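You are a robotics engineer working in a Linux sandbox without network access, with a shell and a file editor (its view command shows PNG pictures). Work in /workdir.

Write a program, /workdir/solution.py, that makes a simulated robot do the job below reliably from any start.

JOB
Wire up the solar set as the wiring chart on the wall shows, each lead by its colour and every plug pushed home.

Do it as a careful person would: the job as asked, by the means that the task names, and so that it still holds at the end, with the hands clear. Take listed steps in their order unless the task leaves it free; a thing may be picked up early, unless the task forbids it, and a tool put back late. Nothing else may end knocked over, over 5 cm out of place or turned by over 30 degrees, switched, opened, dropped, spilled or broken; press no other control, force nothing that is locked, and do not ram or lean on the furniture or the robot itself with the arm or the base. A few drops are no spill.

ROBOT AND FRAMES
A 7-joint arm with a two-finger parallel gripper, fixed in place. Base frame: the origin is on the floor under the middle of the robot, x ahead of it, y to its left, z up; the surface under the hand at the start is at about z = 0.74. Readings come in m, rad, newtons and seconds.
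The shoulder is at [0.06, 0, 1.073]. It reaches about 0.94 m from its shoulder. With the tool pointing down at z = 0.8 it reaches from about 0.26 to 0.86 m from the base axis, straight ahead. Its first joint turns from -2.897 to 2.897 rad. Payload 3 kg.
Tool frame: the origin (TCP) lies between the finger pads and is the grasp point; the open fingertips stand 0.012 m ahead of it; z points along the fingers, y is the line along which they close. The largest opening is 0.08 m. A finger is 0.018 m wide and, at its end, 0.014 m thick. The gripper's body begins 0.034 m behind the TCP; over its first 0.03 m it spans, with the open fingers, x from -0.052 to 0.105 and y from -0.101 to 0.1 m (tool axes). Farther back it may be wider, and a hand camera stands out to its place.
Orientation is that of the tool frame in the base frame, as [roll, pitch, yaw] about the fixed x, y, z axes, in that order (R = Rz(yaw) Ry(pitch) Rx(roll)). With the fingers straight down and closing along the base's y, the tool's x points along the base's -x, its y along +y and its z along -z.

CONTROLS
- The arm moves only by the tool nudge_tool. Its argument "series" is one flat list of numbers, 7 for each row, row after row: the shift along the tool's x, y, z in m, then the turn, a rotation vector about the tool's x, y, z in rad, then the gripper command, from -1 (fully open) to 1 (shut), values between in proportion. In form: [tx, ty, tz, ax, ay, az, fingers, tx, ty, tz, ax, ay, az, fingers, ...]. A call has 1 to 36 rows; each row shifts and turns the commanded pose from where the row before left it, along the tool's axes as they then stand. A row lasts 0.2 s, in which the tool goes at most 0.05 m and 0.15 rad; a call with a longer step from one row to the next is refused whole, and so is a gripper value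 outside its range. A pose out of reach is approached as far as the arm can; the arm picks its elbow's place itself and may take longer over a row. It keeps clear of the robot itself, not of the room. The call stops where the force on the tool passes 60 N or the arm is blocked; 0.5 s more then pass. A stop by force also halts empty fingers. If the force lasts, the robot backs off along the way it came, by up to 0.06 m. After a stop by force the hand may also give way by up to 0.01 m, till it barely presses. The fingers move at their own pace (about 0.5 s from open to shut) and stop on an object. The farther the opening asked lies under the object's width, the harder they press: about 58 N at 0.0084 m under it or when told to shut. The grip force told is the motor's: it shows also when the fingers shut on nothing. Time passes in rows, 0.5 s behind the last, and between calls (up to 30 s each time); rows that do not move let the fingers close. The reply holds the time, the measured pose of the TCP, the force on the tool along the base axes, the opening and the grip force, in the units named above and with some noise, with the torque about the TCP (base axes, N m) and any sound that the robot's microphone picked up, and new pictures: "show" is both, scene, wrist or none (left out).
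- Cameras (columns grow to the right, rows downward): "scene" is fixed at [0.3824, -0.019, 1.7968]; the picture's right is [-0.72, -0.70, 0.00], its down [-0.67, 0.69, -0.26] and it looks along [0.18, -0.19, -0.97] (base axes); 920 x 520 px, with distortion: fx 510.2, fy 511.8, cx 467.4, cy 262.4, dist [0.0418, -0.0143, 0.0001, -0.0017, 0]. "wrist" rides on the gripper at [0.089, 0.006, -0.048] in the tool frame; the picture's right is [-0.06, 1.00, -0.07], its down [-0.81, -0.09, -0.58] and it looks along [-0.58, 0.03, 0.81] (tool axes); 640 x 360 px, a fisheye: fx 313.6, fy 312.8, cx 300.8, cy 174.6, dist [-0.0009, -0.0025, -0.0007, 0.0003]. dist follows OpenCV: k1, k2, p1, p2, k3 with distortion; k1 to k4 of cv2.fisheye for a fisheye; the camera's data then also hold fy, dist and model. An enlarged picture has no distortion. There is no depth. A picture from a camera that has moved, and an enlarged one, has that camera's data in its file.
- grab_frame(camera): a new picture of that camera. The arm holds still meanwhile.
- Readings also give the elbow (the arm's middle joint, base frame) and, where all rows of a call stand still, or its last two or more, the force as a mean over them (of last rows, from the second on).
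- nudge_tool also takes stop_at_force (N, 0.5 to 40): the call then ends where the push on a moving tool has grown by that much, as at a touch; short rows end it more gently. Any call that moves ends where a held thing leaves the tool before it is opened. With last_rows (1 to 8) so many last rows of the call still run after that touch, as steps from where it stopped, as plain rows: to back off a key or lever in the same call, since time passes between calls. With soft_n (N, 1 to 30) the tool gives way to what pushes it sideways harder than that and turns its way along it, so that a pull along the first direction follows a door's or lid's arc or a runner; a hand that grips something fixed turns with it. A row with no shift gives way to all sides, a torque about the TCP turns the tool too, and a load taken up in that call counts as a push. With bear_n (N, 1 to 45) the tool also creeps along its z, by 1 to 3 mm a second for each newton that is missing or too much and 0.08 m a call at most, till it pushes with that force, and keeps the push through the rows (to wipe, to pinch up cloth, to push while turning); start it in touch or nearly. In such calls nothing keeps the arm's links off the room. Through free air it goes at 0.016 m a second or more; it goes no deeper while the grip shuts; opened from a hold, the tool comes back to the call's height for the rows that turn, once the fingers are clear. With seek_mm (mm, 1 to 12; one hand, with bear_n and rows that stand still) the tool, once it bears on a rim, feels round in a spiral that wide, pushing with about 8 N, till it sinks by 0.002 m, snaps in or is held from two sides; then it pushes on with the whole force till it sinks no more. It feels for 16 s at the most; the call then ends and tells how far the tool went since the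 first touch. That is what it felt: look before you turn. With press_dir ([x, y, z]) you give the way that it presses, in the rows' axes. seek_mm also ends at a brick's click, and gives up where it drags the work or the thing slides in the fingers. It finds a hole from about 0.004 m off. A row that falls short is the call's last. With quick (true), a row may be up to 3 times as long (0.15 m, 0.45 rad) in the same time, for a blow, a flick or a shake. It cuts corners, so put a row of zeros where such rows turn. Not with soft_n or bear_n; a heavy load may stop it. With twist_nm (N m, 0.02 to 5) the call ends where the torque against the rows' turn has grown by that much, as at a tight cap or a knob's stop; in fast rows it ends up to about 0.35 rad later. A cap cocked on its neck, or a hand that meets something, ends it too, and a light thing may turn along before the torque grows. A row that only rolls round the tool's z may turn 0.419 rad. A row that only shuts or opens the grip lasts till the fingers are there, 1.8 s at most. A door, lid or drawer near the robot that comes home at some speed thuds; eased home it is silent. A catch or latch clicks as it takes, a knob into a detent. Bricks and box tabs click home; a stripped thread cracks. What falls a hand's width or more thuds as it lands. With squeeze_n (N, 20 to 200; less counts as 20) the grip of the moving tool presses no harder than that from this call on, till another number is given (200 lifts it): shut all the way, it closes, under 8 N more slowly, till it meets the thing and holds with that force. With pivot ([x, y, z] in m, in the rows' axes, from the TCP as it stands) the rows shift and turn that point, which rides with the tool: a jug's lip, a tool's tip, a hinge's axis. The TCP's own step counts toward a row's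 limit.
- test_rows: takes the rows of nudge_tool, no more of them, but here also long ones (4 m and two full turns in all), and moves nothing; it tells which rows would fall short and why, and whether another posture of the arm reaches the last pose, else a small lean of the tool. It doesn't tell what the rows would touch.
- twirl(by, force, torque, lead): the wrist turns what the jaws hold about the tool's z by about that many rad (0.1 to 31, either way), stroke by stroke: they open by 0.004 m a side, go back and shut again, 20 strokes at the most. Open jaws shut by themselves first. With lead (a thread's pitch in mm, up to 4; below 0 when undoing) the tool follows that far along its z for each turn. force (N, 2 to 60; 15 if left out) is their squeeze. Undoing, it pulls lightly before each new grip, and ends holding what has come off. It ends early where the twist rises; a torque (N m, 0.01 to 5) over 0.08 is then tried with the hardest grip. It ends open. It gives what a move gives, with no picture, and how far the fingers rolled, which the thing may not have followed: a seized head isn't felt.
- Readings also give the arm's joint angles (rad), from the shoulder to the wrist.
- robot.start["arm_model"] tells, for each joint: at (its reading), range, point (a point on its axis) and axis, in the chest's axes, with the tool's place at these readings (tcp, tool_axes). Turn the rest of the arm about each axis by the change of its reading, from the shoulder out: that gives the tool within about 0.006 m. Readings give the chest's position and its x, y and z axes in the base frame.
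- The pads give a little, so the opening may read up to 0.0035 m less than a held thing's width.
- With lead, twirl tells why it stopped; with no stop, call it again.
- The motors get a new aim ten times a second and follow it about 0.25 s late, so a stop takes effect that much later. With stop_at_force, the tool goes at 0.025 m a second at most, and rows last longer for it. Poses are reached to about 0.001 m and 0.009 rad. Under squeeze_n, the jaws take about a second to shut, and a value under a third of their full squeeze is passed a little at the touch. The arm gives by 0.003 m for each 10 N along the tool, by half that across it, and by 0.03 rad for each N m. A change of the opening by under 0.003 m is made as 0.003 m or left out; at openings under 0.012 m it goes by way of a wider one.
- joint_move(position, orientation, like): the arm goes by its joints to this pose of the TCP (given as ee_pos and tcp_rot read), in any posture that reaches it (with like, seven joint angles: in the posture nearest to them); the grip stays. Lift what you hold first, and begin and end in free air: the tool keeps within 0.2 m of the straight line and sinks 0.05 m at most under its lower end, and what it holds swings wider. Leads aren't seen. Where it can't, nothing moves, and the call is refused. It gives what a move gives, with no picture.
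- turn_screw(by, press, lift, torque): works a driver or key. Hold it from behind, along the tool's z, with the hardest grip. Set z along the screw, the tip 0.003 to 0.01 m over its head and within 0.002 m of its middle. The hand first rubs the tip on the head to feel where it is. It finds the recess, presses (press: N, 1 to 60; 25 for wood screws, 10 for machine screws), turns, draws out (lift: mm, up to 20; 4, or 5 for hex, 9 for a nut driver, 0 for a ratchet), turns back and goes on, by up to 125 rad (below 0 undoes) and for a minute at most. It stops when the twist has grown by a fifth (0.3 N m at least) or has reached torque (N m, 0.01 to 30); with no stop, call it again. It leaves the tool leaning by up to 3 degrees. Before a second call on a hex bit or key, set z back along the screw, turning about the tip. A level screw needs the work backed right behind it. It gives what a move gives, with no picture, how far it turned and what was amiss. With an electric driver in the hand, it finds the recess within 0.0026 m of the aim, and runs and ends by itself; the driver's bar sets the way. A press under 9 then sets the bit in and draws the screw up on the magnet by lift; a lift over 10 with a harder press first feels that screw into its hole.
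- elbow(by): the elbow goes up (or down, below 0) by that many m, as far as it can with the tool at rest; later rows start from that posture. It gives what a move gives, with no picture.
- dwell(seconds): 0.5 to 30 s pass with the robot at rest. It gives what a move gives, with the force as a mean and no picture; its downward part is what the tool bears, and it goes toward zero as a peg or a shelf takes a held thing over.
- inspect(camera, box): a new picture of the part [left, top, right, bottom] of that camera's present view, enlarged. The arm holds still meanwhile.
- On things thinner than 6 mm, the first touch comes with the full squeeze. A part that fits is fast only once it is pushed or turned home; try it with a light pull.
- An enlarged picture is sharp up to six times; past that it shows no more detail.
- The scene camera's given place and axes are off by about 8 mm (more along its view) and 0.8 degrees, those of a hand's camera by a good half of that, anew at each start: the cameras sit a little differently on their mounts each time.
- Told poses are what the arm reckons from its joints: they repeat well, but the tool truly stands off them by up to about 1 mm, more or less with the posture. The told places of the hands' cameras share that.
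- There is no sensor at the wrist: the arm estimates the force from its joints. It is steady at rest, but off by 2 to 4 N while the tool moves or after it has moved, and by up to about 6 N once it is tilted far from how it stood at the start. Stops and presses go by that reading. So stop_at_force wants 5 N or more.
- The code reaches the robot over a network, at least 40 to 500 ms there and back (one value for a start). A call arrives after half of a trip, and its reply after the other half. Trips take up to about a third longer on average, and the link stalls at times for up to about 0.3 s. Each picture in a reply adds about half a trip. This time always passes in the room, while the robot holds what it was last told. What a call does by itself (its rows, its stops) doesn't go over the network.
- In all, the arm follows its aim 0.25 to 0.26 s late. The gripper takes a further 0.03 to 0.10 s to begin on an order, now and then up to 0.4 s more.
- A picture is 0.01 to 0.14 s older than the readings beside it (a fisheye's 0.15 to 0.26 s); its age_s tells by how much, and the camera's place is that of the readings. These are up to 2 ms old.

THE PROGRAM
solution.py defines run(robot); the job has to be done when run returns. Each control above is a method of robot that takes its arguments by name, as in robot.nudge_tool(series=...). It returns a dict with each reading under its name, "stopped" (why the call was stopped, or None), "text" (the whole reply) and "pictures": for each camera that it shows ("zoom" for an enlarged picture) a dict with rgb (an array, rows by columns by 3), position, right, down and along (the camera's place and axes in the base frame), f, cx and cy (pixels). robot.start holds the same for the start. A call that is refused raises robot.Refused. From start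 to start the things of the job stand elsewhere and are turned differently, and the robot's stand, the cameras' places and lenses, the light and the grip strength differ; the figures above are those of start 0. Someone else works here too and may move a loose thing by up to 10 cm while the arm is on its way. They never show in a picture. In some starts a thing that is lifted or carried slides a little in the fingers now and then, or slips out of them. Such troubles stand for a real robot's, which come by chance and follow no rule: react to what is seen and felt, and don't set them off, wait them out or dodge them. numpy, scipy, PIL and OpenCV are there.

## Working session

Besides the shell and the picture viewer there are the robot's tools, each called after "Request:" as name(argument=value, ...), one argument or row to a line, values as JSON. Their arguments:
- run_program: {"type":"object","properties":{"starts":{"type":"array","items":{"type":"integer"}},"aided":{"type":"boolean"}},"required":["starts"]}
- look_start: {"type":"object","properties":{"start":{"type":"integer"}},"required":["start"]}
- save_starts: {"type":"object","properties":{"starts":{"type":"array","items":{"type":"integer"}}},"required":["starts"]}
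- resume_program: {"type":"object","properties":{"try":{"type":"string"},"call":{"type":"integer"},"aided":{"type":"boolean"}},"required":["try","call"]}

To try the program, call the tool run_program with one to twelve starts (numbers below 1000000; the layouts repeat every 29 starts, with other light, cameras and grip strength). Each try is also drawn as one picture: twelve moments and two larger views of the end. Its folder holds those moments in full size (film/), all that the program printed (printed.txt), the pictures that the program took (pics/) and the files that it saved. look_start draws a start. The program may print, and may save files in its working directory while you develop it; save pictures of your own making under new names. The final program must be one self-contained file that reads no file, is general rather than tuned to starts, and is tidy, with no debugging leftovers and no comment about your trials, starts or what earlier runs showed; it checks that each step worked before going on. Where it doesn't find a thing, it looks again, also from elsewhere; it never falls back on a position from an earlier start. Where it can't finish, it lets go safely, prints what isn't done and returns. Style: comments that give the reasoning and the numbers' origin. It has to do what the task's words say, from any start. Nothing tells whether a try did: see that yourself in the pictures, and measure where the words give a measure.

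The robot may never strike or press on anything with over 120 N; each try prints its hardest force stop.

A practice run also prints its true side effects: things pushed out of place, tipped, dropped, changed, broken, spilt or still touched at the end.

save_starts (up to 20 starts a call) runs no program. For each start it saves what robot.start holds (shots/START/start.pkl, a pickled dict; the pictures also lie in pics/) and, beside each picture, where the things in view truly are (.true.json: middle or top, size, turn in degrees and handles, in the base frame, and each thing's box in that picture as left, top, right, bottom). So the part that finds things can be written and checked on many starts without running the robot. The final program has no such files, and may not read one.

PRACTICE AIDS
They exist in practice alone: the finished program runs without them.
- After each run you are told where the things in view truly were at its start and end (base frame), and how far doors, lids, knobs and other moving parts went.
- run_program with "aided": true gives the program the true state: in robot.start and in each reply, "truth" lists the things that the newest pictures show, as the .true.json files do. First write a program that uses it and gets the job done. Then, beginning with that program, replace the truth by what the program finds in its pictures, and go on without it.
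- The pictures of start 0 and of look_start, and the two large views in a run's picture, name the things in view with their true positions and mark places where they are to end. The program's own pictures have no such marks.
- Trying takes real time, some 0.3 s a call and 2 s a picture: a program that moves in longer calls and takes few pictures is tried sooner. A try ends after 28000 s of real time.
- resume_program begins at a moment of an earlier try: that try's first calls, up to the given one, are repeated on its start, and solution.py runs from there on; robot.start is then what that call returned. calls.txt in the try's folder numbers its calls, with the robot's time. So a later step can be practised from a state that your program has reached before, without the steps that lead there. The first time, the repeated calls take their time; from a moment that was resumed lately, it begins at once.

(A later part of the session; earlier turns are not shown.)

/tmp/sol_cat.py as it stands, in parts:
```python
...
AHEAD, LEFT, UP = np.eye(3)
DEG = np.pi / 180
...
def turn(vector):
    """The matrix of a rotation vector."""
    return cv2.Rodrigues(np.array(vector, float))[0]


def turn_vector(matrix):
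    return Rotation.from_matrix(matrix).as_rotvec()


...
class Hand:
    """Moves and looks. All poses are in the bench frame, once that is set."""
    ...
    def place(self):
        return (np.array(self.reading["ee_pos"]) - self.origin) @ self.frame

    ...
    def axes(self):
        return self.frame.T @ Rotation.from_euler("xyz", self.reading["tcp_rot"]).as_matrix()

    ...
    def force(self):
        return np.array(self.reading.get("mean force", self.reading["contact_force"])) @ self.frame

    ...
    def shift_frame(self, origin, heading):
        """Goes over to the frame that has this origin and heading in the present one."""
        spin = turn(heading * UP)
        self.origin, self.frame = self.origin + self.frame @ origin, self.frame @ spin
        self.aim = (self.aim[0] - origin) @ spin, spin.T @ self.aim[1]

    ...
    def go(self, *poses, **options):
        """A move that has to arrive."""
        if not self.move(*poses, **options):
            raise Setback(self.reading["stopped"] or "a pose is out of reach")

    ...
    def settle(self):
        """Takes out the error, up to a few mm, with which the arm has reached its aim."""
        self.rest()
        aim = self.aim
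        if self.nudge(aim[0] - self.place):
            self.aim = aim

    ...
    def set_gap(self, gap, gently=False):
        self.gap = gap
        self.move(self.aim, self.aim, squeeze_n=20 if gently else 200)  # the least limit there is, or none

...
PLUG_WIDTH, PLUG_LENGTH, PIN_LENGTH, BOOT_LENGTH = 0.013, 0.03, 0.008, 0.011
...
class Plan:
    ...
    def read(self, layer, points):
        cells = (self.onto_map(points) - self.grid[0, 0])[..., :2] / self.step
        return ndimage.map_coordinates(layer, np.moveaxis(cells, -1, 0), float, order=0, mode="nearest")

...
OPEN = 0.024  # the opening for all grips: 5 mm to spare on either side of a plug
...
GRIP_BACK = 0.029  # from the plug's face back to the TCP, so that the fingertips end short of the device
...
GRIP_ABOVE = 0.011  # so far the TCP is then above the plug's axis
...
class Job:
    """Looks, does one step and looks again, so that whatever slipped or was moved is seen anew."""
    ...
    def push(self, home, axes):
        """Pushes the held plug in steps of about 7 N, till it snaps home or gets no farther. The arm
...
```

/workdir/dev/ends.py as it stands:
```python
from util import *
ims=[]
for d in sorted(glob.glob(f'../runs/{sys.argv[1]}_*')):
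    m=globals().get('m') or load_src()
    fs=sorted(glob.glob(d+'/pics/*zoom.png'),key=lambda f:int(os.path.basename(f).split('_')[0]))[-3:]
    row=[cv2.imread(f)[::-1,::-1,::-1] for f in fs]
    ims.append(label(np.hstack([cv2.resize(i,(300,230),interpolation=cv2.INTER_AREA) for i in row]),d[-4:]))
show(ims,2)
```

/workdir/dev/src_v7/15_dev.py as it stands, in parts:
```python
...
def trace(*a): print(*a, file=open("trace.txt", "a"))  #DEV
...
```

```bash
cd /workdir; cp solution.py dev/final_050.py; ls runs/050_start1332 | head; wc -l runs/050_start1332/calls.txt; head -5 runs/050_start1332/calls.txt | cut -c1-400; grep -n -i "stop" runs/050_start1332/calls.txt | grep -v "as was asked" | cut -c1-400 | head -20; python3 dev/ends.py 050
```

```text
calls.txt
film
film.png
pics
printed.txt
solution.py
806 runs/050_start1332/calls.txt
1 0.9 s nudge_tool
2 4.3 s joint_move
3 5.5 s nudge_tool
4 7.3 s nudge_tool
5 8.7 s nudge_toolTraceback (most recent call last):
  File "/workdir/dev/ends.py", line 8, in <module>
    show(ims,2)
    ~~~~^^^^^^^
  File "/workdir/dev/util.py", line 28, in show
    cv2.imwrite(f,np.clip(tile(ims,cols),0,255).astype(np.uint8)[:,:,::-1],[1,90])
                          ~~~~^^^^^^^^^^
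  File "/workdir/dev/util.py", line 23, in tile
    h=max(i.shape[0] for i in ims); w=max(i.shape[1] for i in ims)
ValueError: max() iterable argument is empty
```

View /workdir/runs/050_start1332/film.png

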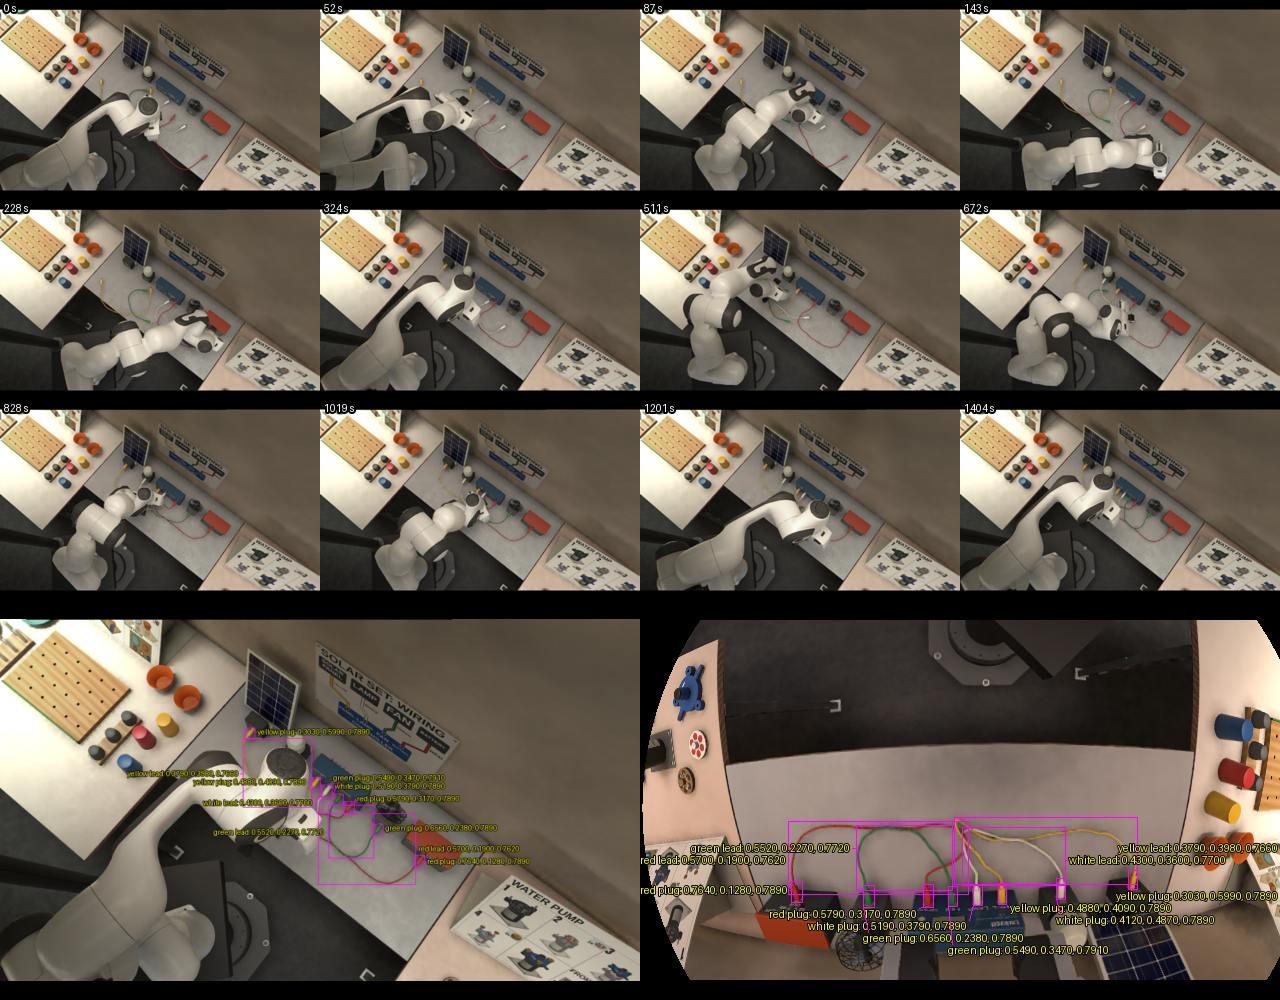

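```bash
cd /workdir/dev; cat seq2.py ends.py; ls ../runs/050_start1332/pics | head -20; ls ../runs/050_start1332/pics | wc -l; awk '{print $4,$5,$6,$7,$8,$9}' ../runs/050_start1332/calls.txt | sort | uniq -c; python3 seq2.py 050_start1332 1
```

```text
from util import *
d='../runs/'+sys.argv[1]; part=int(sys.argv[2])
N={int(os.path.basename(f).split('_')[0]):f for f in glob.glob(d+'/pics/*zoom.png')}
T={int(l.split()[0]):float(l.split()[1]) for l in open(d+'/calls.txt')}
tr=[n for n in sorted(N) if n+1 in N and n+2 in N]
tr=[n for n,nx in zip(tr,tr[1:]+[10**9]) if nx-n>8]
print(len(tr))
show([label(cv2.resize(cv2.imread(N[n+part])[::-1,::-1,::-1],(236,180),interpolation=cv2.INTER_AREA),f'{n}') for n in tr],8)
from util import *
ims=[]
for d in sorted(glob.glob(f'../runs/{sys.argv[1]}_*')):
    m=globals().get('m') or load_src()
    fs=sorted(glob.glob(d+'/pics/*zoom.png'),key=lambda f:int(os.path.basename(f).split('_')[0]))[-3:]
    row=[cv2.imread(f)[::-1,::-1,::-1] for f in fs]
    ims.append(label(np.hstack([cv2.resize(i,(300,230),interpolation=cv2.INTER_AREA) for i in row]),d[-4:]))
show(ims,2)
000_scene.json
000_scene.png
000_wrist.json
000_wrist.png
007_wrist.json
007_wrist.png
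011_wrist.json
011_wrist.png
014_wrist.json
014_wrist.png
018_wrist.json
018_wrist.png
021_wrist.json
021_wrist.png
025_wrist.json
025_wrist.png
028_wrist.json
028_wrist.png
032_wrist.json
032_wrist.png
352
     11 grab_frame     
    163 inspect     
     45 joint_move     
    505 nudge_tool     
     82 test_rows     
22
```

View /workdir/tmp/m.jpg

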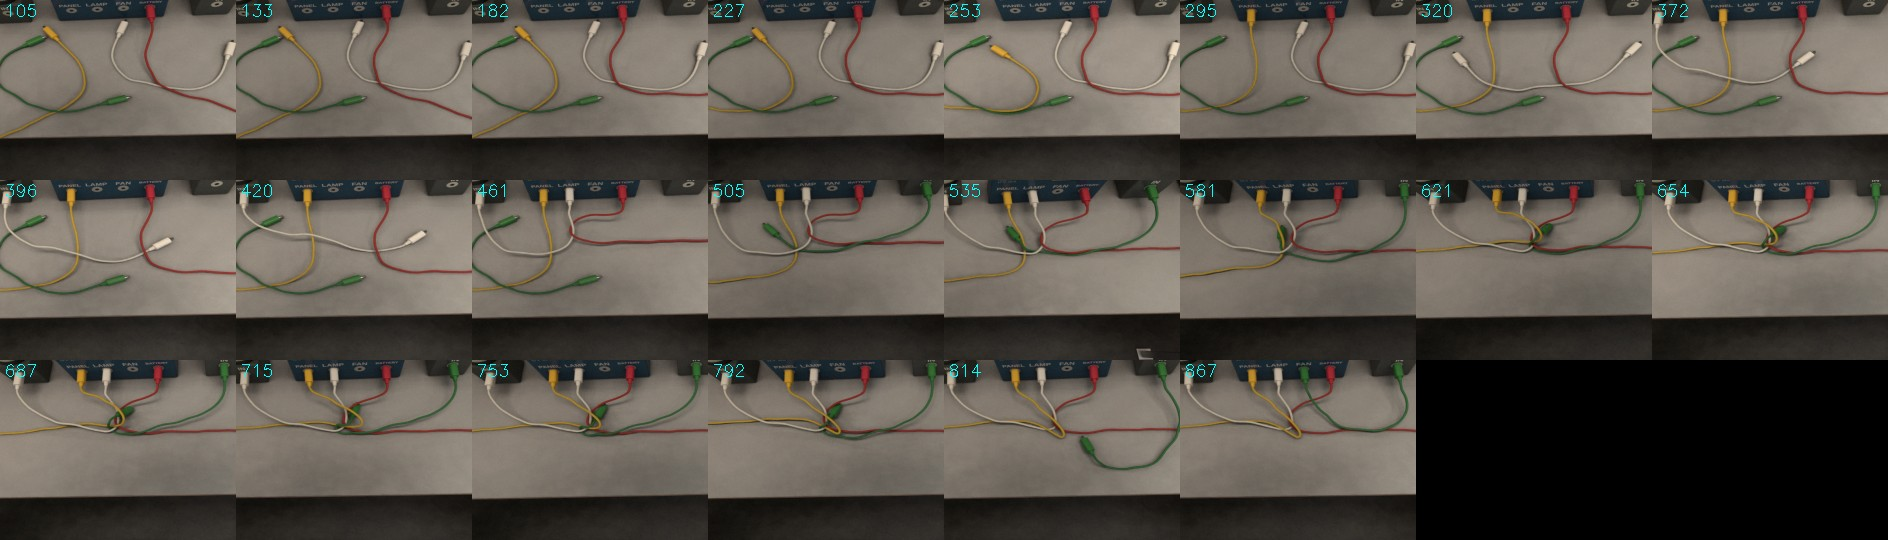

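```bash
cd /workdir/runs/050_start1332; python3 - <<'E'
L=[l.split() for l in open('calls.txt')]
out=[];prev=0
for n,t,_,k in L:
    t=float(t);n=int(n)
    if n>=440:
        if k=='joint_move': out.append(f'\n[{n} t={t:.0f}]')
        out.append({'nudge_tool':'','test_rows':'T','inspect':'I','joint_move':'J','grab_frame':'G'}[k]+('%.1f'%(t-prev) if k=='nudge_tool' else ''))
    prev=t
print(' '.join(out))
E
cat ../../dev/callof.py; ls pics | grep png | sort -n | awk -F_ '$1>500' | tr '\n' ' '; cat pics/535_zoom.json
```

```text
1.4 1.4 1.3 1.6 1.3 T T 3.5 1.2 I 8.9 
[451 t=811] J 1.2 I I I T T 3.5 T 1.9 3.0 3.2 0.9 1.4 1.5 1.2 4.7 4.2 1.3 T 4.7 1.1 I 8.1 
[475 t=859] J 1.2 I I I 
[480 t=864] J 1.1 I I I 
[485 t=870] J 1.2 I I I T T 3.9 T 2.0 2.9 3.2 0.9 1.4 1.5 1.2 4.5 4.0 1.5 T 4.7 1.1 I 8.2 
[509 t=920] J 1.1 I I I 
[514 t=925] J 1.2 I I I 
[519 t=930] J 1.2 I I I 
[524 t=937] J 1.2 I I I T T 4.7 T 2.0 2.9 2.5 1.0 1.1 2.2 1.1 6.0 3.2 1.4 T 4.1 1.1 I 8.1 
[548 t=987] J 1.1 I I I 
[553 t=992] J 1.2 I I I 
[558 t=996] J 1.1 I I I 
[563 t=1002] J 1.2 I I I T T 4.6 T 1.9 2.7 1.1 T 4.2 1.2 I 8.2 
[580 t=1035] J 1.2 I I I 
[585 t=1039] J 1.2 I I I 
[590 t=1044] J 1.2 I I I 
[595 t=1050] J 1.2 I I I T T 3.7 T 2.0 2.4 1.2 T 4.2 1.1 I 8.2 
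[612 t=1082] J 1.2 I I I 
[617 t=1086] J 1.2 I I I 
[622 t=1091] J 1.2 I I I 
[627 t=1097] J 1.2 I I I T T 3.7 T 2.0 2.8 1.0 3.9 1.3 4.5 2.5 1.4 T 3.7 1.1 I 8.1 
[649 t=1143] J 1.2 I I I 
[654 t=1147] J 1.1 I I I T T 3.5 T 2.0 2.6 2.7 1.0 1.7 1.1 2.4 1.4 T 3.7 1.1 I 8.1 
[676 t=1185] J 1.2 I I I 
[681 t=1189] J 1.1 I I I 
[686 t=1194] J 1.1 I I I 
[691 t=1200] J 1.2 I I I T T 5.0 T 2.0 2.6 2.3 0.9 2.7 1.2 5.4 2.3 2.2 T 3.1 1.2 I 8.1 
[714 t=1250] J 1.1 I I I 
[719 t=1254] J 1.2 I I I 
[724 t=1259] J 1.1 I I I 
[729 t=1264] J 1.2 I I I T T 4.9 T 1.9 2.9 1.0 3.2 1.6 9.3 2.6 1.4 T 3.7 1.3 I 8.2 
[751 t=1317] J 1.2 I I I 2.6 1.1 I T 2.9 T 2.0 2.5 2.6 0.9 1.4 7.5 2.5 1.3 1.2 0.9 1.4 1.4 1.3 1.3 1.4 1.4 1.3 1.4 1.4 1.4 1.3 1.4 1.3 1.4 1.3 1.4 1.5 1.4 1.4 1.3 1.4 1.4 1.5 1.8 1.4 T 3.7 1.1 I 9.0 
[802 t=1401] J 1.2 I I I
# call number just before overview kNN
import sys,re
for a in sys.argv[1:]:
    r,k=a.split(':'); d='/workdir/runs/'+r
    t=float(re.search(r'== k%s t=(\d+)'%k,open(d+'/trace.txt').read())[1])
    C=[l.split() for l in open(d+'/calls.txt')]
    print(a,max(int(c[0]) for c in C if float(c[1])<t+.6 and c[3]=='inspect'))
501_zoom.png 505_zoom.png 506_zoom.png 507_zoom.png 526_zoom.png 530_zoom.png 531_zoom.png 532_zoom.png 535_zoom.png 536_zoom.png 537_zoom.png 540_zoom.png 542_zoom.png 543_zoom.png 561_zoom.png 566_zoom.png 567_zoom.png 568_zoom.png 571_zoom.png 572_zoom.png 573_zoom.png 576_zoom.png 577_zoom.png 578_zoom.png 581_zoom.png 582_zoom.png 583_zoom.png 602_zoom.png 606_zoom.png 607_zoom.png 608_zoom.png 611_zoom.png 612_zoom.png 613_zoom.png 616_zoom.png 617_zoom.png 618_zoom.png 621_zoom.png 622_zoom.png 623_zoom.png 635_zoom.png 639_zoom.png 640_zoom.png 641_zoom.png 644_zoom.png 645_zoom.png 646_zoom.png 649_zoom.png 650_zoom.png 651_zoom.png 654_zoom.png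 655_zoom.png 656_zoom.png 667_zoom.png 672_zoom.png 673_zoom.png 674_zoom.png 677_zoom.png 678_zoom.png 679_zoom.png 682_zoom.png 683_zoom.png 684_zoom.png 687_zoom.png 688_zoom.png 689_zoom.png 705_zoom.png 710_zoom.png 711_zoom.png 712_zoom.png 715_zoom.png 716_zoom.png 717_zoom.png 733_zoom.png 737_zoom.png 738_zoom.png 739_zoom.png 742_zoom.png 743_zoom.png 744_zoom.png 747_zoom.png 748_zoom.png 749_zoom.png 753_zoom.png 754_zoom.png 755_zoom.png 772_zoom.png 776_zoom.png 777_zoom.png 778_zoom.png 781_zoom.png 782_zoom.png 783_zoom.png 786_zoom.png 787_zoom.png 788_zoom.png 792_zoom.png 793_zoom.png 794_zoom.png 810_zoom.png 814_zoom.png 815_zoom.png 816_zoom.png 819_zoom.png 862_zoom.png 867_zoom.png 868_zoom.png 869_zoom.png {"position": [0.2113, 0.2523, 1.2337], "right": [-0.6885, 0.7225, 0.0632], "down": [0.702, 0.6421, 0.3081], "along": [0.182, 0.2565, -0.9493], "f": 842.1, "cx": 92.0, "cy": 343.4, "age_s": 0.175}
```

```bash
cd /workdir; cat > solution.py <<'E'
def run(robot):
    print(robot.start.get("stopped"), robot.start.get("text", "")[:900])
E
```

```text
(no output)
```

Request:
resume_program(
  try="050_start1332",
  call=612,
)

```text
start 1332: the program ran to its end; ended at 1082 s after 0 calls; force stops 1, the hardest at 107 N; side effects: none; picture: runs/051_start1332/film.png
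truly, at the start (base frame, m): yellow lead middle [0.266, 0.352, 0.753]; yellow plug middle [0.138, 0.528, 0.756], turned -6.0 degrees; yellow plug middle [0.444, 0.426, 0.756], turned -11.0 degrees; red lead middle [0.521, 0.047, 0.748]; red plug middle [0.709, -0.025, 0.756], turned -65.0 degrees; red plug middle [0.559, 0.238, 0.756], turned -45.0 degrees; white lead middle [0.499, 0.222, 0.753]; white plug middle [0.536, 0.34, 0.756], turned -66.0 degrees; white plug middle [0.613, 0.172, 0.756], turned -66.0 degrees; green lead middle [0.33, 0.355, 0.754]; green plug middle [0.405, 0.233, 0.756], turned -119.0 degrees; green plug middle [0.412, 0.432, 0.756], turned -106.0 degrees
truly, at the end (base frame, m): yellow lead middle [0.37, 0.403, 0.769]; yellow plug middle [0.303, 0.599, 0.789], turned -45.0 degrees; yellow plug middle [0.488, 0.409, 0.79], turned -42.0 degrees; red lead middle [0.567, 0.193, 0.764]; red plug middle [0.764, 0.128, 0.789], turned -47.0 degrees; red plug middle [0.579, 0.317, 0.789], turned -46.0 degrees; white lead middle [0.426, 0.36, 0.773]; white plug middle [0.411, 0.488, 0.789], turned -43.0 degrees; white plug middle [0.518, 0.379, 0.789], turned -44.0 degrees; green lead middle [0.517, 0.242, 0.773]; green plug middle [0.656, 0.239, 0.789], turned -46.0 degrees; green plug middle [0.484, 0.305, 0.766], turned -51.0 degrees
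None time_s: 1081.8
ee_pos: [0.4708, 0.0908, 1.1691]
tcp_rot: [-3.141, -0.264, -2.366]
contact_force: [-1.4, 0.2, 1.5]
torque: [0.3, -0.15, -0.04]
opening: 0.0237
grip_force: 0.1
joint angles: [0.283, -0.29, -0.003, 2.096, -0.126, 1.567, -0.48]
elbow: [0.05, -0.0029, 1.399]
chest position: [0.0, -0.0, 1.0732]
chest axes: [[1.0, -0.0001, 0.0], [0.0001, 1.0, 0.0], [0.0, 0.0, 1.0]]
stops so far: 1, the hardest at 107 N
```

```bash
cd /workdir; cp dev/final_050.py solution.py; cd dev; python3 ends.py 050
```

```text
(no output)
```

View /workdir/tmp/m.jpg

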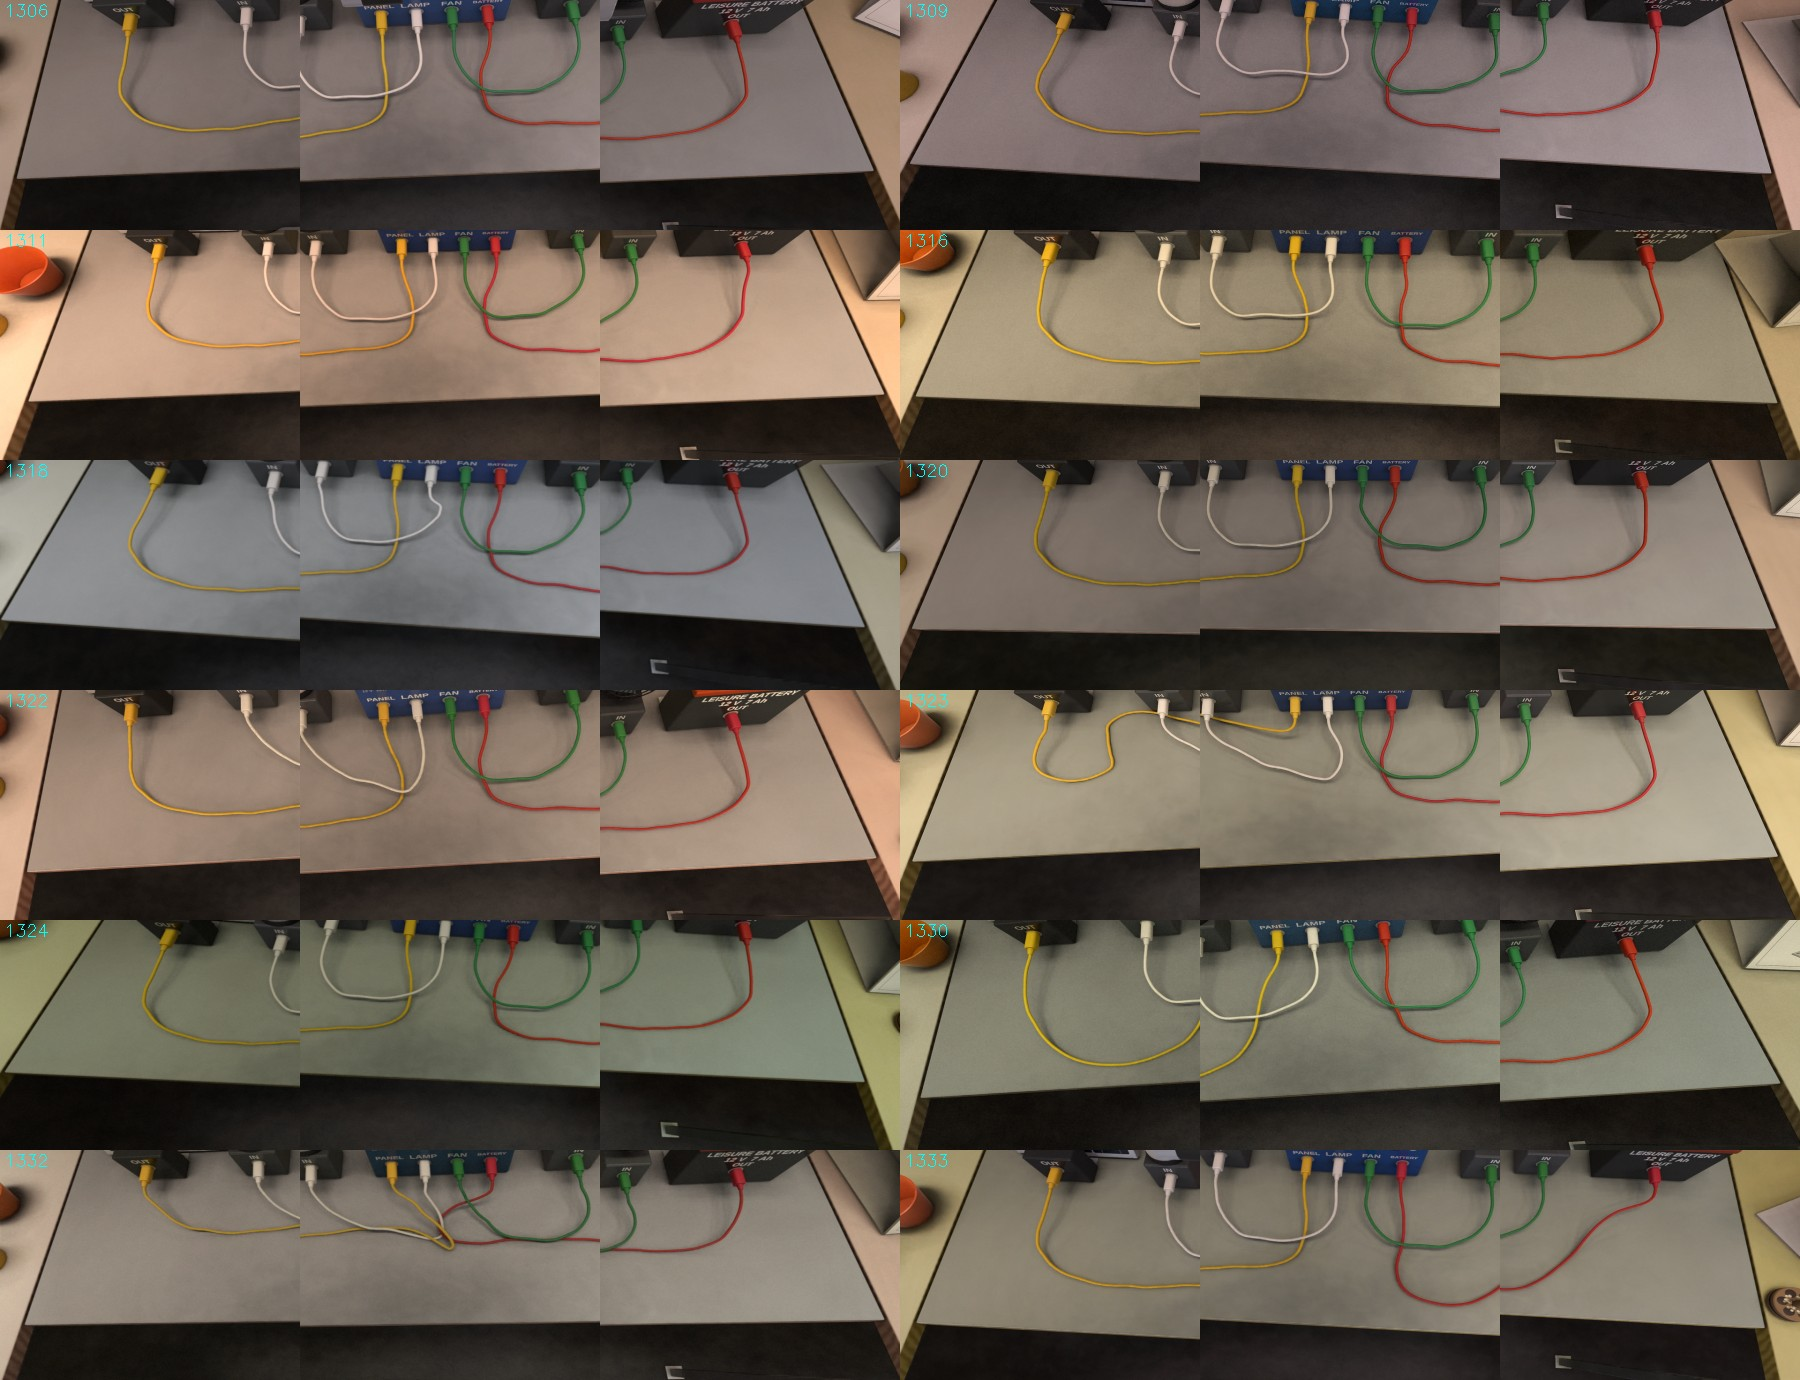

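```bash
cd /workdir/runs/050_start1332; python3 - <<'E'
L=[l.split() for l in open('calls.txt')]
out=[];prev=0
for n,t,_,k in L:
    t=float(t);n=int(n)
    if n<452:
        if k=='joint_move': out.append(f'\n[{n} t={t:.0f}]')
        out.append({'nudge_tool':'','test_rows':'T','inspect':'I','joint_move':'J','grab_frame':'G'}[k]+('%.1f'%(t-prev) if k in('nudge_tool','joint_move') else ''))
    prev=t
print(' '.join(out))
E
cd /workdir; cat > dev/peek.py <<'E'
def run(robot):
    print(robot.start.get("stopped"), robot.start.get("text", "")[:900])
E
cp dev/peek.py solution.py
```

```text
0.9 
[2 t=4] J3.4 1.2 1.8 1.4 G 4.5 1.2 G 2.0 1.1 G 2.3 1.3 G 1.9 1.2 G 2.2 1.2 G 1.9 1.1 G 2.1 1.2 G 3.1 1.1 G 2.2 1.2 G 2.5 1.9 G 3.7 1.2 I 
[40 t=56] J2.0 1.2 I I I 3.1 1.1 I T 3.1 T 2.1 2.6 2.9 1.0 1.3 5.1 2.5 1.3 1.2 0.9 1.4 1.4 1.3 1.4 1.3 1.4 1.3 1.4 1.3 1.3 1.4 1.3 1.4 1.4 1.3 1.5 1.4 T 3.7 1.2 I 8.9 
[83 t=127] J2.7 1.1 I I I T T 4.7 T 1.9 2.6 2.8 1.0 2.3 1.3 5.5 2.6 1.4 T 3.7 1.1 I 8.1 
[106 t=173] J2.2 1.1 I I I 3.8 1.2 I T 2.9 T 2.0 2.6 2.8 1.0 1.3 6.4 2.5 1.5 1.2 0.9 1.4 1.4 1.3 1.4 1.3 1.3 1.5 1.3 1.4 1.3 1.4 1.3 1.4 1.3 1.4 1.5 1.8 T 3.5 1.2 I 9.0 
[149 t=246] J2.3 1.2 I I I 3.8 1.2 I T 3.4 T 2.0 2.6 2.5 1.0 1.3 8.4 2.4 1.4 1.2 1.0 1.4 1.3 1.3 1.4 1.4 1.4 1.6 1.3 1.4 1.4 1.4 1.3 1.5 1.3 1.4 T 3.5 1.2 I 9.7 
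[190 t=321] J3.5 1.2 I I I T T 3.8 T 2.0 2.5 2.9 0.9 2.0 1.1 5.3 4.0 1.4 T 4.8 1.2 I 8.2 
[213 t=367] J2.0 1.2 I I I 2.9 1.1 I T 3.6 T 1.9 2.6 2.5 1.1 1.4 4.6 2.5 1.4 1.1 0.9 1.4 1.3 1.4 1.4 1.4 1.3 1.6 1.3 1.4 1.3 1.4 1.1 1.4 T 3.5 1.2 I 8.7 
[252 t=435] J5.3 1.2 I I I T T 3.8 T 2.0 2.5 2.4 0.9 2.3 1.1 8.5 4.2 1.3 T 4.9 1.1 I 8.2 
[275 t=485] J2.5 1.2 I I I 2.8 1.2 I T 3.4 T 1.9 2.6 2.8 1.0 1.3 6.2 2.5 1.6 1.1 1.0 1.3 1.4 1.4 1.3 1.4 1.3 1.4 1.4 1.3 1.4 1.4 1.4 1.3 1.4 1.4 1.4 1.4 1.4 1.4 1.3 0.9 2.2 T T 3.6 1.2 I 9.0 
[324 t=567] J4.8 1.1 I I I T T 4.1 T 1.9 2.6 2.8 0.9 2.2 1.2 4.0 2.5 1.4 T 3.7 1.2 I 8.1 
[347 t=611] J2.7 1.1 I I I T T 3.7 T 2.0 2.6 2.7 0.9 1.8 1.2 5.3 4.0 1.4 T 4.8 1.2 I 8.0 
[370 t=657] J2.1 1.2 I I I 2.9 1.1 I T 3.8 T 3.5 2.5 2.6 0.9 1.3 8.5 2.4 1.4 1.2 0.9 1.4 1.4 1.3 1.4 1.3 1.4 1.3 1.4 1.3 1.3 1.4 1.4 1.7 T 3.6 1.1 I 9.0 
[409 t=730] J4.6 1.2 I I I 2.4 1.1 I T 4.9 T 2.0 2.6 2.7 0.9 1.4 12.5 2.5 1.5 1.2 0.9 1.4 1.3 1.4 1.3 1.3 1.4 1.3 1.4 1.4 1.3 1.4 1.4 1.3 1.6 1.3 T T 3.5 1.2 I 8.9 
[451 t=811] J6.3
```

Request:
resume_program(
  try="050_start1332",
  call=524,
)

```text
start 1332: the program ran to its end; ended at 937 s after 0 calls; force stops 1, the hardest at 107 N; side effects: none; picture: runs/052_start1332/film.png
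truly, at the start (base frame, m): yellow lead middle [0.266, 0.352, 0.753]; yellow plug middle [0.138, 0.528, 0.756], turned -6.0 degrees; yellow plug middle [0.444, 0.426, 0.756], turned -11.0 degrees; red lead middle [0.521, 0.047, 0.748]; red plug middle [0.709, -0.025, 0.756], turned -65.0 degrees; red plug middle [0.559, 0.238, 0.756], turned -45.0 degrees; white lead middle [0.499, 0.222, 0.753]; white plug middle [0.536, 0.34, 0.756], turned -66.0 degrees; white plug middle [0.613, 0.172, 0.756], turned -66.0 degrees; green lead middle [0.33, 0.355, 0.754]; green plug middle [0.405, 0.233, 0.756], turned -119.0 degrees; green plug middle [0.412, 0.432, 0.756], turned -106.0 degrees
truly, at the end (base frame, m): yellow lead middle [0.328, 0.405, 0.765]; yellow plug middle [0.303, 0.599, 0.789], turned -46.0 degrees; yellow plug middle [0.488, 0.409, 0.79], turned -43.0 degrees; red lead middle [0.566, 0.195, 0.768]; red plug middle [0.764, 0.128, 0.789], turned -47.0 degrees; red plug middle [0.579, 0.317, 0.789], turned -46.0 degrees; white lead middle [0.42, 0.36, 0.778]; white plug middle [0.411, 0.488, 0.789], turned -43.0 degrees; white plug middle [0.519, 0.379, 0.789], turned -44.0 degrees; green lead middle [0.517, 0.229, 0.766]; green plug middle [0.656, 0.239, 0.789], turned -46.0 degrees; green plug middle [0.456, 0.337, 0.76], turned -36.0 degrees
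None time_s: 936.8
ee_pos: [0.4708, 0.0919, 1.1687]
tcp_rot: [3.138, -0.262, -2.365]
contact_force: [-2.6, -1.2, 0.1]
torque: [0.38, -0.35, -0.1]
opening: 0.0241
grip_force: 0.1
joint angles: [0.295, -0.288, -0.014, 2.098, -0.124, 1.566, -0.478]
elbow: [0.05, -0.0039, 1.399]
chest position: [0.0, -0.0, 1.0732]
chest axes: [[1.0, 0.0, 0.0], [0.0, 1.0, 0.0], [0.0, 0.0, 1.0]]
stops so far: 1, the hardest at 107 N
```

```bash
cd /workdir; cp dev/final_050.py solution.py
```

```text
(no output)
```

```bash
cd /workdir; cat > solution.py <<'E'
def run(robot):
    print(robot.start.get("stopped"), robot.start.get("text", "")[:1100])
    robot.grab_frame(camera="wrist"); robot.grab_frame(camera="scene")
E
```

```text
(no output)
```

Request:
resume_program(
  try="050_start1332",
  call=315,
)

```text
start 1332: the program ran to its end; ended at 546 s after 2 calls; force stops 1, the hardest at 107 N; side effects: solar white lead a is still touched; picture: runs/053_start1332/film.png
truly, at the start (base frame, m): yellow lead middle [0.266, 0.352, 0.753]; yellow plug middle [0.138, 0.528, 0.756], turned -6.0 degrees; yellow plug middle [0.444, 0.426, 0.756], turned -11.0 degrees; red lead middle [0.521, 0.047, 0.748]; red plug middle [0.709, -0.025, 0.756], turned -65.0 degrees; red plug middle [0.559, 0.238, 0.756], turned -45.0 degrees; white lead middle [0.499, 0.222, 0.753]; white plug middle [0.536, 0.34, 0.756], turned -66.0 degrees; white plug middle [0.613, 0.172, 0.756], turned -66.0 degrees; green lead middle [0.33, 0.355, 0.754]; green plug middle [0.405, 0.233, 0.756], turned -119.0 degrees; green plug middle [0.412, 0.432, 0.756], turned -106.0 degrees
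truly, at the end (base frame, m): yellow lead middle [0.307, 0.404, 0.765]; yellow plug middle [0.303, 0.599, 0.789], turned -45.0 degrees; yellow plug middle [0.487, 0.41, 0.789], turned -45.0 degrees; red lead middle [0.573, 0.145, 0.764]; red plug middle [0.764, 0.128, 0.79], turned -46.0 degrees; red plug middle [0.58, 0.317, 0.789], turned -45.0 degrees; white lead middle [0.399, 0.344, 0.776]; white plug middle [0.411, 0.488, 0.791], turned -46.0 degrees; white plug middle [0.515, 0.252, 0.756], turned -93.0 degrees; green lead middle [0.329, 0.354, 0.754]; green plug middle [0.403, 0.234, 0.756], turned -117.0 degrees; green plug middle [0.412, 0.433, 0.756], turned -105.0 degrees; camping bowl middle [0.111, 0.746, 0.773], turned -78.0 degrees; camping cup middle [0.04, 0.662, 0.788], turned -6.0 degrees
stopped in row 3: the force on the tool passed its limit at 107 N (the readings are from after the stop); the commanded pose is now the measured one time_s: 545.0
ee_pos: [0.4039, 0.481, 0.7993]
tcp_rot: [-3.119, 0.455, -2.361]
contact_force: [-11.5, -6.0, 4.8]
mean force: [-28.52, -35.96, -4.01]
torque: [0.32, -0.66, -0.08]
opening: 0.0124
grip_force: 34.6
joint angles: [1.009, 0.696, 0.129, 1.829, 2.217, -0.3, -1.976]
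elbow: [0.192, 0.2299, 1.2629]
joints allow a turn about the tool's z of: [4.538, -2.094]
chest position: [-0.0006, 0.0004, 1.073]
chest axes: [[1.0, -0.0001, 0.0006], [0.0001, 1.0, -0.0005], [-0.0006, 0.0005, 1.0]]
heard: snap
stops so far: 1, the hardest at 107 N
stopped in row 3: the force on the tool passed its limit at 107 N (the readings are from after the stop); the commanded pose is now the measured one
```

```bash
cd /workdir; cp dev/final_050.py solution.py
```

```text
(no output)
```

```bash
cd /workdir/dev; cat > mkpush.py <<'E'
# usage: mkpush.py 'python statements run before the push' ; for a resume at the call just before the first lean
import sys,glob,pickle
s=''.join(open(f).read() for f in sorted(glob.glob('src/*.py')))
s+=f'''
def run(robot):
    robot.start=dict(robot.start); robot.start["pictures"]=robot.grab_frame(camera="wrist")["pictures"]
    robot.start.setdefault("arm_model",{pickle.load(open('../shots/27/start.pkl','rb'))['arm_model']!r})
    hand=Hand(robot); hand.gap=0
    hand.shift_frame(hand.place, np.arctan2(-hand.axes[0,1],hand.axes[1,1]))
    job=Job(hand); home,axes=hand.place+(PIN_LENGTH+0.006)*AHEAD,hand.axes
    lean=hand.lean
    def logged(*a,**k):
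        try: return lean(*a,**k)
        finally:
            r=hand.reading
            trace(((hand.place-home)*1000).round(1),(turn_vector(hand.axes@axes.T)/DEG).round(1),hand.force.round(),(np.array(r["torque"])@hand.frame).round(2),r["opening"],r["grip_force"],np.round(r["joint angles"][4:],2),hand.heard,(r["stopped"] or "")[:70])
    hand.lean=logged
    {sys.argv[1] if len(sys.argv)>1 else "pass"}
    with suppress(Setback): job.push(home,axes)
    print(hand.heard)
'''
open('../solution.py','w').write(s)
E
python3 mkpush.py; cat src/15_dev.py
```

```text
import pickle, copy, time  #DEV
np.set_printoptions(precision=4, suppress=True, linewidth=200)  #DEV
_kept = [0]  #DEV
def trace(*a): print(*a, file=open("trace.txt", "a"))  #DEV
def _pack(v):  #DEV
    if isinstance(v, View):  #DEV
        d = dict(v.__dict__); d["rgb"] = cv2.imencode(".png", v.rgb.astype(np.uint8))[1]; return ("View", d)  #DEV
    if isinstance(v, list): return [_pack(x) for x in v]  #DEV
    if hasattr(v, "__dataclass_fields__"): return (type(v).__name__, dict(v.__dict__))  #DEV
    return v  #DEV
def keep(tag, **k):  #DEV
    _kept[0] += 1  #DEV
    pickle.dump({a: _pack(b) for a, b in k.items()}, open(f"k{_kept[0]:03d}_{tag}.pkl", "wb"))  #DEV
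    return _kept[0]  #DEV
_notes = {}  #DEV
```

Request:
resume_program(
  try="050_start1332",
  call=295,
)

```text
start 1332: the program ran to its end; ended at 543 s after 19 calls; force stops 0; side effects: solar white lead a is still touched; picture: runs/054_start1332/film.png
truly, at the start (base frame, m): yellow lead middle [0.266, 0.352, 0.753]; yellow plug middle [0.138, 0.528, 0.756], turned -6.0 degrees; yellow plug middle [0.444, 0.426, 0.756], turned -11.0 degrees; red lead middle [0.521, 0.047, 0.748]; red plug middle [0.709, -0.025, 0.756], turned -65.0 degrees; red plug middle [0.559, 0.238, 0.756], turned -45.0 degrees; white lead middle [0.499, 0.222, 0.753]; white plug middle [0.536, 0.34, 0.756], turned -66.0 degrees; white plug middle [0.613, 0.172, 0.756], turned -66.0 degrees; green lead middle [0.33, 0.355, 0.754]; green plug middle [0.405, 0.233, 0.756], turned -119.0 degrees; green plug middle [0.412, 0.432, 0.756], turned -106.0 degrees
truly, at the end (base frame, m): yellow lead middle [0.307, 0.404, 0.765]; yellow plug middle [0.303, 0.599, 0.789], turned -45.0 degrees; yellow plug middle [0.487, 0.41, 0.789], turned -45.0 degrees; red lead middle [0.573, 0.145, 0.764]; red plug middle [0.764, 0.128, 0.79], turned -46.0 degrees; red plug middle [0.58, 0.317, 0.789], turned -45.0 degrees; white lead middle [0.399, 0.343, 0.776]; white plug middle [0.411, 0.488, 0.791], turned -46.0 degrees; white plug middle [0.515, 0.252, 0.756], turned -93.0 degrees; green lead middle [0.329, 0.354, 0.754]; green plug middle [0.403, 0.234, 0.756], turned -117.0 degrees; green plug middle [0.412, 0.433, 0.756], turned -105.0 degrees; camping bowl middle [0.111, 0.746, 0.773], turned -78.0 degrees; camping cup middle [0.04, 0.662, 0.788], turned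 -6.0 degrees
snap
```

```bash
cd /workdir; cp dev/final_050.py solution.py; cat runs/054_start1332/trace.txt; ls runs/054_start1332/pics
```

```text
[-12.7  -0.3  -0.1] [0. 0. 0.] [-1. -1. -1.] [ 0.2  -0.28 -0.09] 0.012 34.7 [ 2.29 -0.17 -1.96]  
[-10.8   0.1  -0.1] [0. 0. 0.] [-1. -1. -1.] [ 0.2  -0.3  -0.09] 0.012 34.9 [ 2.28 -0.18 -1.96]  
[-8.6  0.   0. ] [0. 0. 0.] [-1. -1.  0.] [ 0.28 -0.24  0.08] 0.012 35.0 [ 2.28 -0.18 -1.96]  
[-7.3 -0.   0.7] [0. 0. 0.] [-4. -1. -0.] [ 0.13 -0.35  0.04] 0.012 34.9 [ 2.27 -0.19 -1.96]  
[-6.1 -0.5  1.5] [-0.1  0.  -0.1] [-7. -0.  1.] [-0.09 -0.33 -0.04] 0.012 35.4 [ 2.27 -0.19 -1.96]  
[-5.6 -0.4  1.7] [-0.2  0.1 -0.2] [-12.  -1.   1.] [-0.1  -0.43 -0.06] 0.012 34.7 [ 2.27 -0.2  -1.96]  
[-5.1 -0.5  1.6] [-0.2  0.3 -0.2] [-15.  -0.  -0.] [-0.09 -0.35  0.  ] 0.012 34.8 [ 2.26 -0.21 -1.96]  
[-4.9 -0.3  1.7] [-0.3  0.5 -0.3] [-21.  -1.   1.] [-0.12 -0.28 -0.03] 0.012 34.8 [ 2.26 -0.22 -1.96]  
[-4.5 -0.3  1.8] [-0.3  0.7 -0.4] [-24.  -1.   0.] [-0.01 -0.21  0.  ] 0.012 35.1 [ 2.26 -0.23 -1.97]  
[-4.4 -0.4  1.8] [-0.3  0.8 -0.4] [-28.  -0.   1.] [ 0.01 -0.18  0.  ] 0.012 34.3 [ 2.25 -0.24 -1.97]  
[-3.7 -0.1  1.9] [-0.3  0.7 -0.7] [-32.  -1.   1.] [-0.04 -0.07 -0.01] 0.012 35.0 [ 2.26 -0.24 -1.96]  
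[-3.7 -0.   2. ] [-0.4  1.  -0.8] [-37.  -2.  -0.] [-0.06 -0.01  0.01] 0.012 34.9 [ 2.25 -0.25 -1.96]  
[-3.3  0.   2.1] [-0.4  1.2 -0.8] [-41.  -1.  -0.] [-0.09  0.11 -0.19] 0.012 35.0 [ 2.25 -0.26 -1.97]  
[-3.2  0.   2.1] [-0.4  1.3 -0.8] [-43.  -1.  -0.] [-0.09  0.11 -0.22] 0.012 34.9 [ 2.25 -0.26 -1.97]  
[-3.2  0.   2.1] [-0.4  1.3 -0.8] [-43.  -1.  -0.] [-0.08  0.12 -0.2 ] 0.012 34.6 [ 2.25 -0.26 -1.97]  
[-3.1  0.1  2.1] [-0.4  1.4 -1. ] [-45.  -2.   0.] [-0.09  0.13 -0.22] 0.012 35.2 [ 2.25 -0.27 -1.97]  
[-3.   0.   2.1] [-0.4  1.5 -0.9] [-46.  -1.  -1.] [-0.09  0.15 -0.23] 0.012 34.5 [ 2.25 -0.27 -1.97]  
[0.6 0.1 0. ] [-0.3 -1.8 -0.8] [-38.  -2.  -6.] [ 0.19 -0.15 -0.18] 0.012 35.3 [ 2.28 -0.15 -1.91] snap 
    push snap 45 [0.6 0.1 0. ] -10.8:0/0 -8.6:0/1 -7.3:3/1 -6.1:5/2 -5.6:11/1 -5.1:14/1 -4.9:19/2 -4.5:22/1 -4.4:27/2 -3.7:31/2 -3.7:35/1 -3.3:40/0 -3.2:42/1 -3.2:42/1 -3.1:44/1 -3.0:45/0 0.6:37/4@1
341_wrist.json
341_wrist.png
```

```bash
cd /workdir/dev; cat > mkcyc.py <<'E'
# usage: mkcyc.py cycles 'statements'; plug and unplug many times from a resume just before the first lean
import sys,glob,pickle
s=''.join(open(f).read() for f in sorted(glob.glob('src/*.py')))
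s+=f'''
def run(robot):
    robot.start=dict(robot.start); robot.start["pictures"]=robot.grab_frame(camera="wrist")["pictures"]
    robot.start.setdefault("arm_model",{pickle.load(open('../shots/27/start.pkl','rb'))['arm_model']!r})
    hand=Hand(robot); hand.gap=0
    hand.shift_frame(hand.place, np.arctan2(-hand.axes[0,1],hand.axes[1,1]))
    job=Job(hand); home0,axes0=hand.place+(PIN_LENGTH+0.006)*AHEAD+0.001*UP,hand.axes
    move=hand.move
    def logged(*a,**k):
        ok=move(*a,**k)
        if hand.reading["stopped"]: trace("   STOP",hand.reading["stopped"][:90],hand.heard,hand.force.round(),hand.reading["joint angles"])
        return ok
    hand.move=logged
    lean=hand.lean; last=[]
    def lean2(shift,axes):
        last[:]=[(turn_vector(axes@ax.T)/DEG).round(1),hand.force.round()]
        return lean(shift,axes)
    hand.lean=lean2
    rng=np.random.default_rng(1)
    {sys.argv[2] if len(sys.argv)>2 else "pass"}
    for i in range({sys.argv[1]}):
        skew=np.r_[0,rng.uniform(-8,5),rng.uniform(-7,7)]; sp=turn(skew*DEG); arm=np.array([-GRIP_BACK-0.004,0,GRIP_ABOVE])
        home,ax=home0+sp@arm-arm,sp@axes0
        hand.go((home-(PIN_LENGTH+0.006)*AHEAD,ax),speed=0.01); hand.settle(); hand.heard=""
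        ok=None
        with suppress(Setback): ok=job.push(home,ax)
        depth=hand.place[0]-home[0]
        trace("CYCLE",i,skew.round(1),ok,hand.heard,"last",*last,"open",hand.opening)
        snapped="snap" in hand.heard
        hand.move((hand.place,hand.aim[1]),speed=0.02)
        if snapped:
            hand.set_gap(OPEN); hand.go((home0-0.001*UP,axes0),speed=0.01); hand.settle(); hand.set_gap(0)
        for _ in range(20):
            hand.move((hand.aim[0]-0.003*AHEAD,hand.aim[1]),speed=0.012)
            if hand.place[0]<home0[0]-0.016: break
        if hand.opening<0.01 or (snapped and "pop" not in hand.heard): trace("lost",hand.heard,hand.opening); break
'''
open('../solution.py','w').write(s)
E
python3 mkcyc.py 40
```

```text
(no output)
```

Request:
resume_program(
  try="050_start1332",
  call=295,
)

```text
start 1332: the program ran to its end; ended at 2138 s after 1243 calls; force stops 5, the hardest at 83 N; side effects: solar white lead a is still touched; picture: runs/055_start1332/film.png
truly, at the start (base frame, m): yellow lead middle [0.266, 0.352, 0.753]; yellow plug middle [0.138, 0.528, 0.756], turned -6.0 degrees; yellow plug middle [0.444, 0.426, 0.756], turned -11.0 degrees; red lead middle [0.521, 0.047, 0.748]; red plug middle [0.709, -0.025, 0.756], turned -65.0 degrees; red plug middle [0.559, 0.238, 0.756], turned -45.0 degrees; white lead middle [0.499, 0.222, 0.753]; white plug middle [0.536, 0.34, 0.756], turned -66.0 degrees; white plug middle [0.613, 0.172, 0.756], turned -66.0 degrees; green lead middle [0.33, 0.355, 0.754]; green plug middle [0.405, 0.233, 0.756], turned -119.0 degrees; green plug middle [0.412, 0.432, 0.756], turned -106.0 degrees
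truly, at the end (base frame, m): yellow lead middle [0.307, 0.404, 0.765]; yellow plug middle [0.303, 0.599, 0.789], turned -45.0 degrees; yellow plug middle [0.487, 0.41, 0.789], turned -45.0 degrees; red lead middle [0.573, 0.145, 0.764]; red plug middle [0.764, 0.128, 0.79], turned -46.0 degrees; red plug middle [0.58, 0.317, 0.789], turned -45.0 degrees; white lead middle [0.376, 0.338, 0.769]; white plug middle [0.398, 0.477, 0.788], turned -46.0 degrees; white plug middle [0.491, 0.271, 0.756], turned -76.0 degrees; green lead middle [0.329, 0.354, 0.754]; green plug middle [0.403, 0.234, 0.756], turned -117.0 degrees; green plug middle [0.412, 0.433, 0.756], turned -105.0 degrees; camping bowl middle [0.111, 0.746, 0.773], turned -78.0 degrees; camping cup middle [0.04, 0.662, 0.788], turned -6.0 degrees
```

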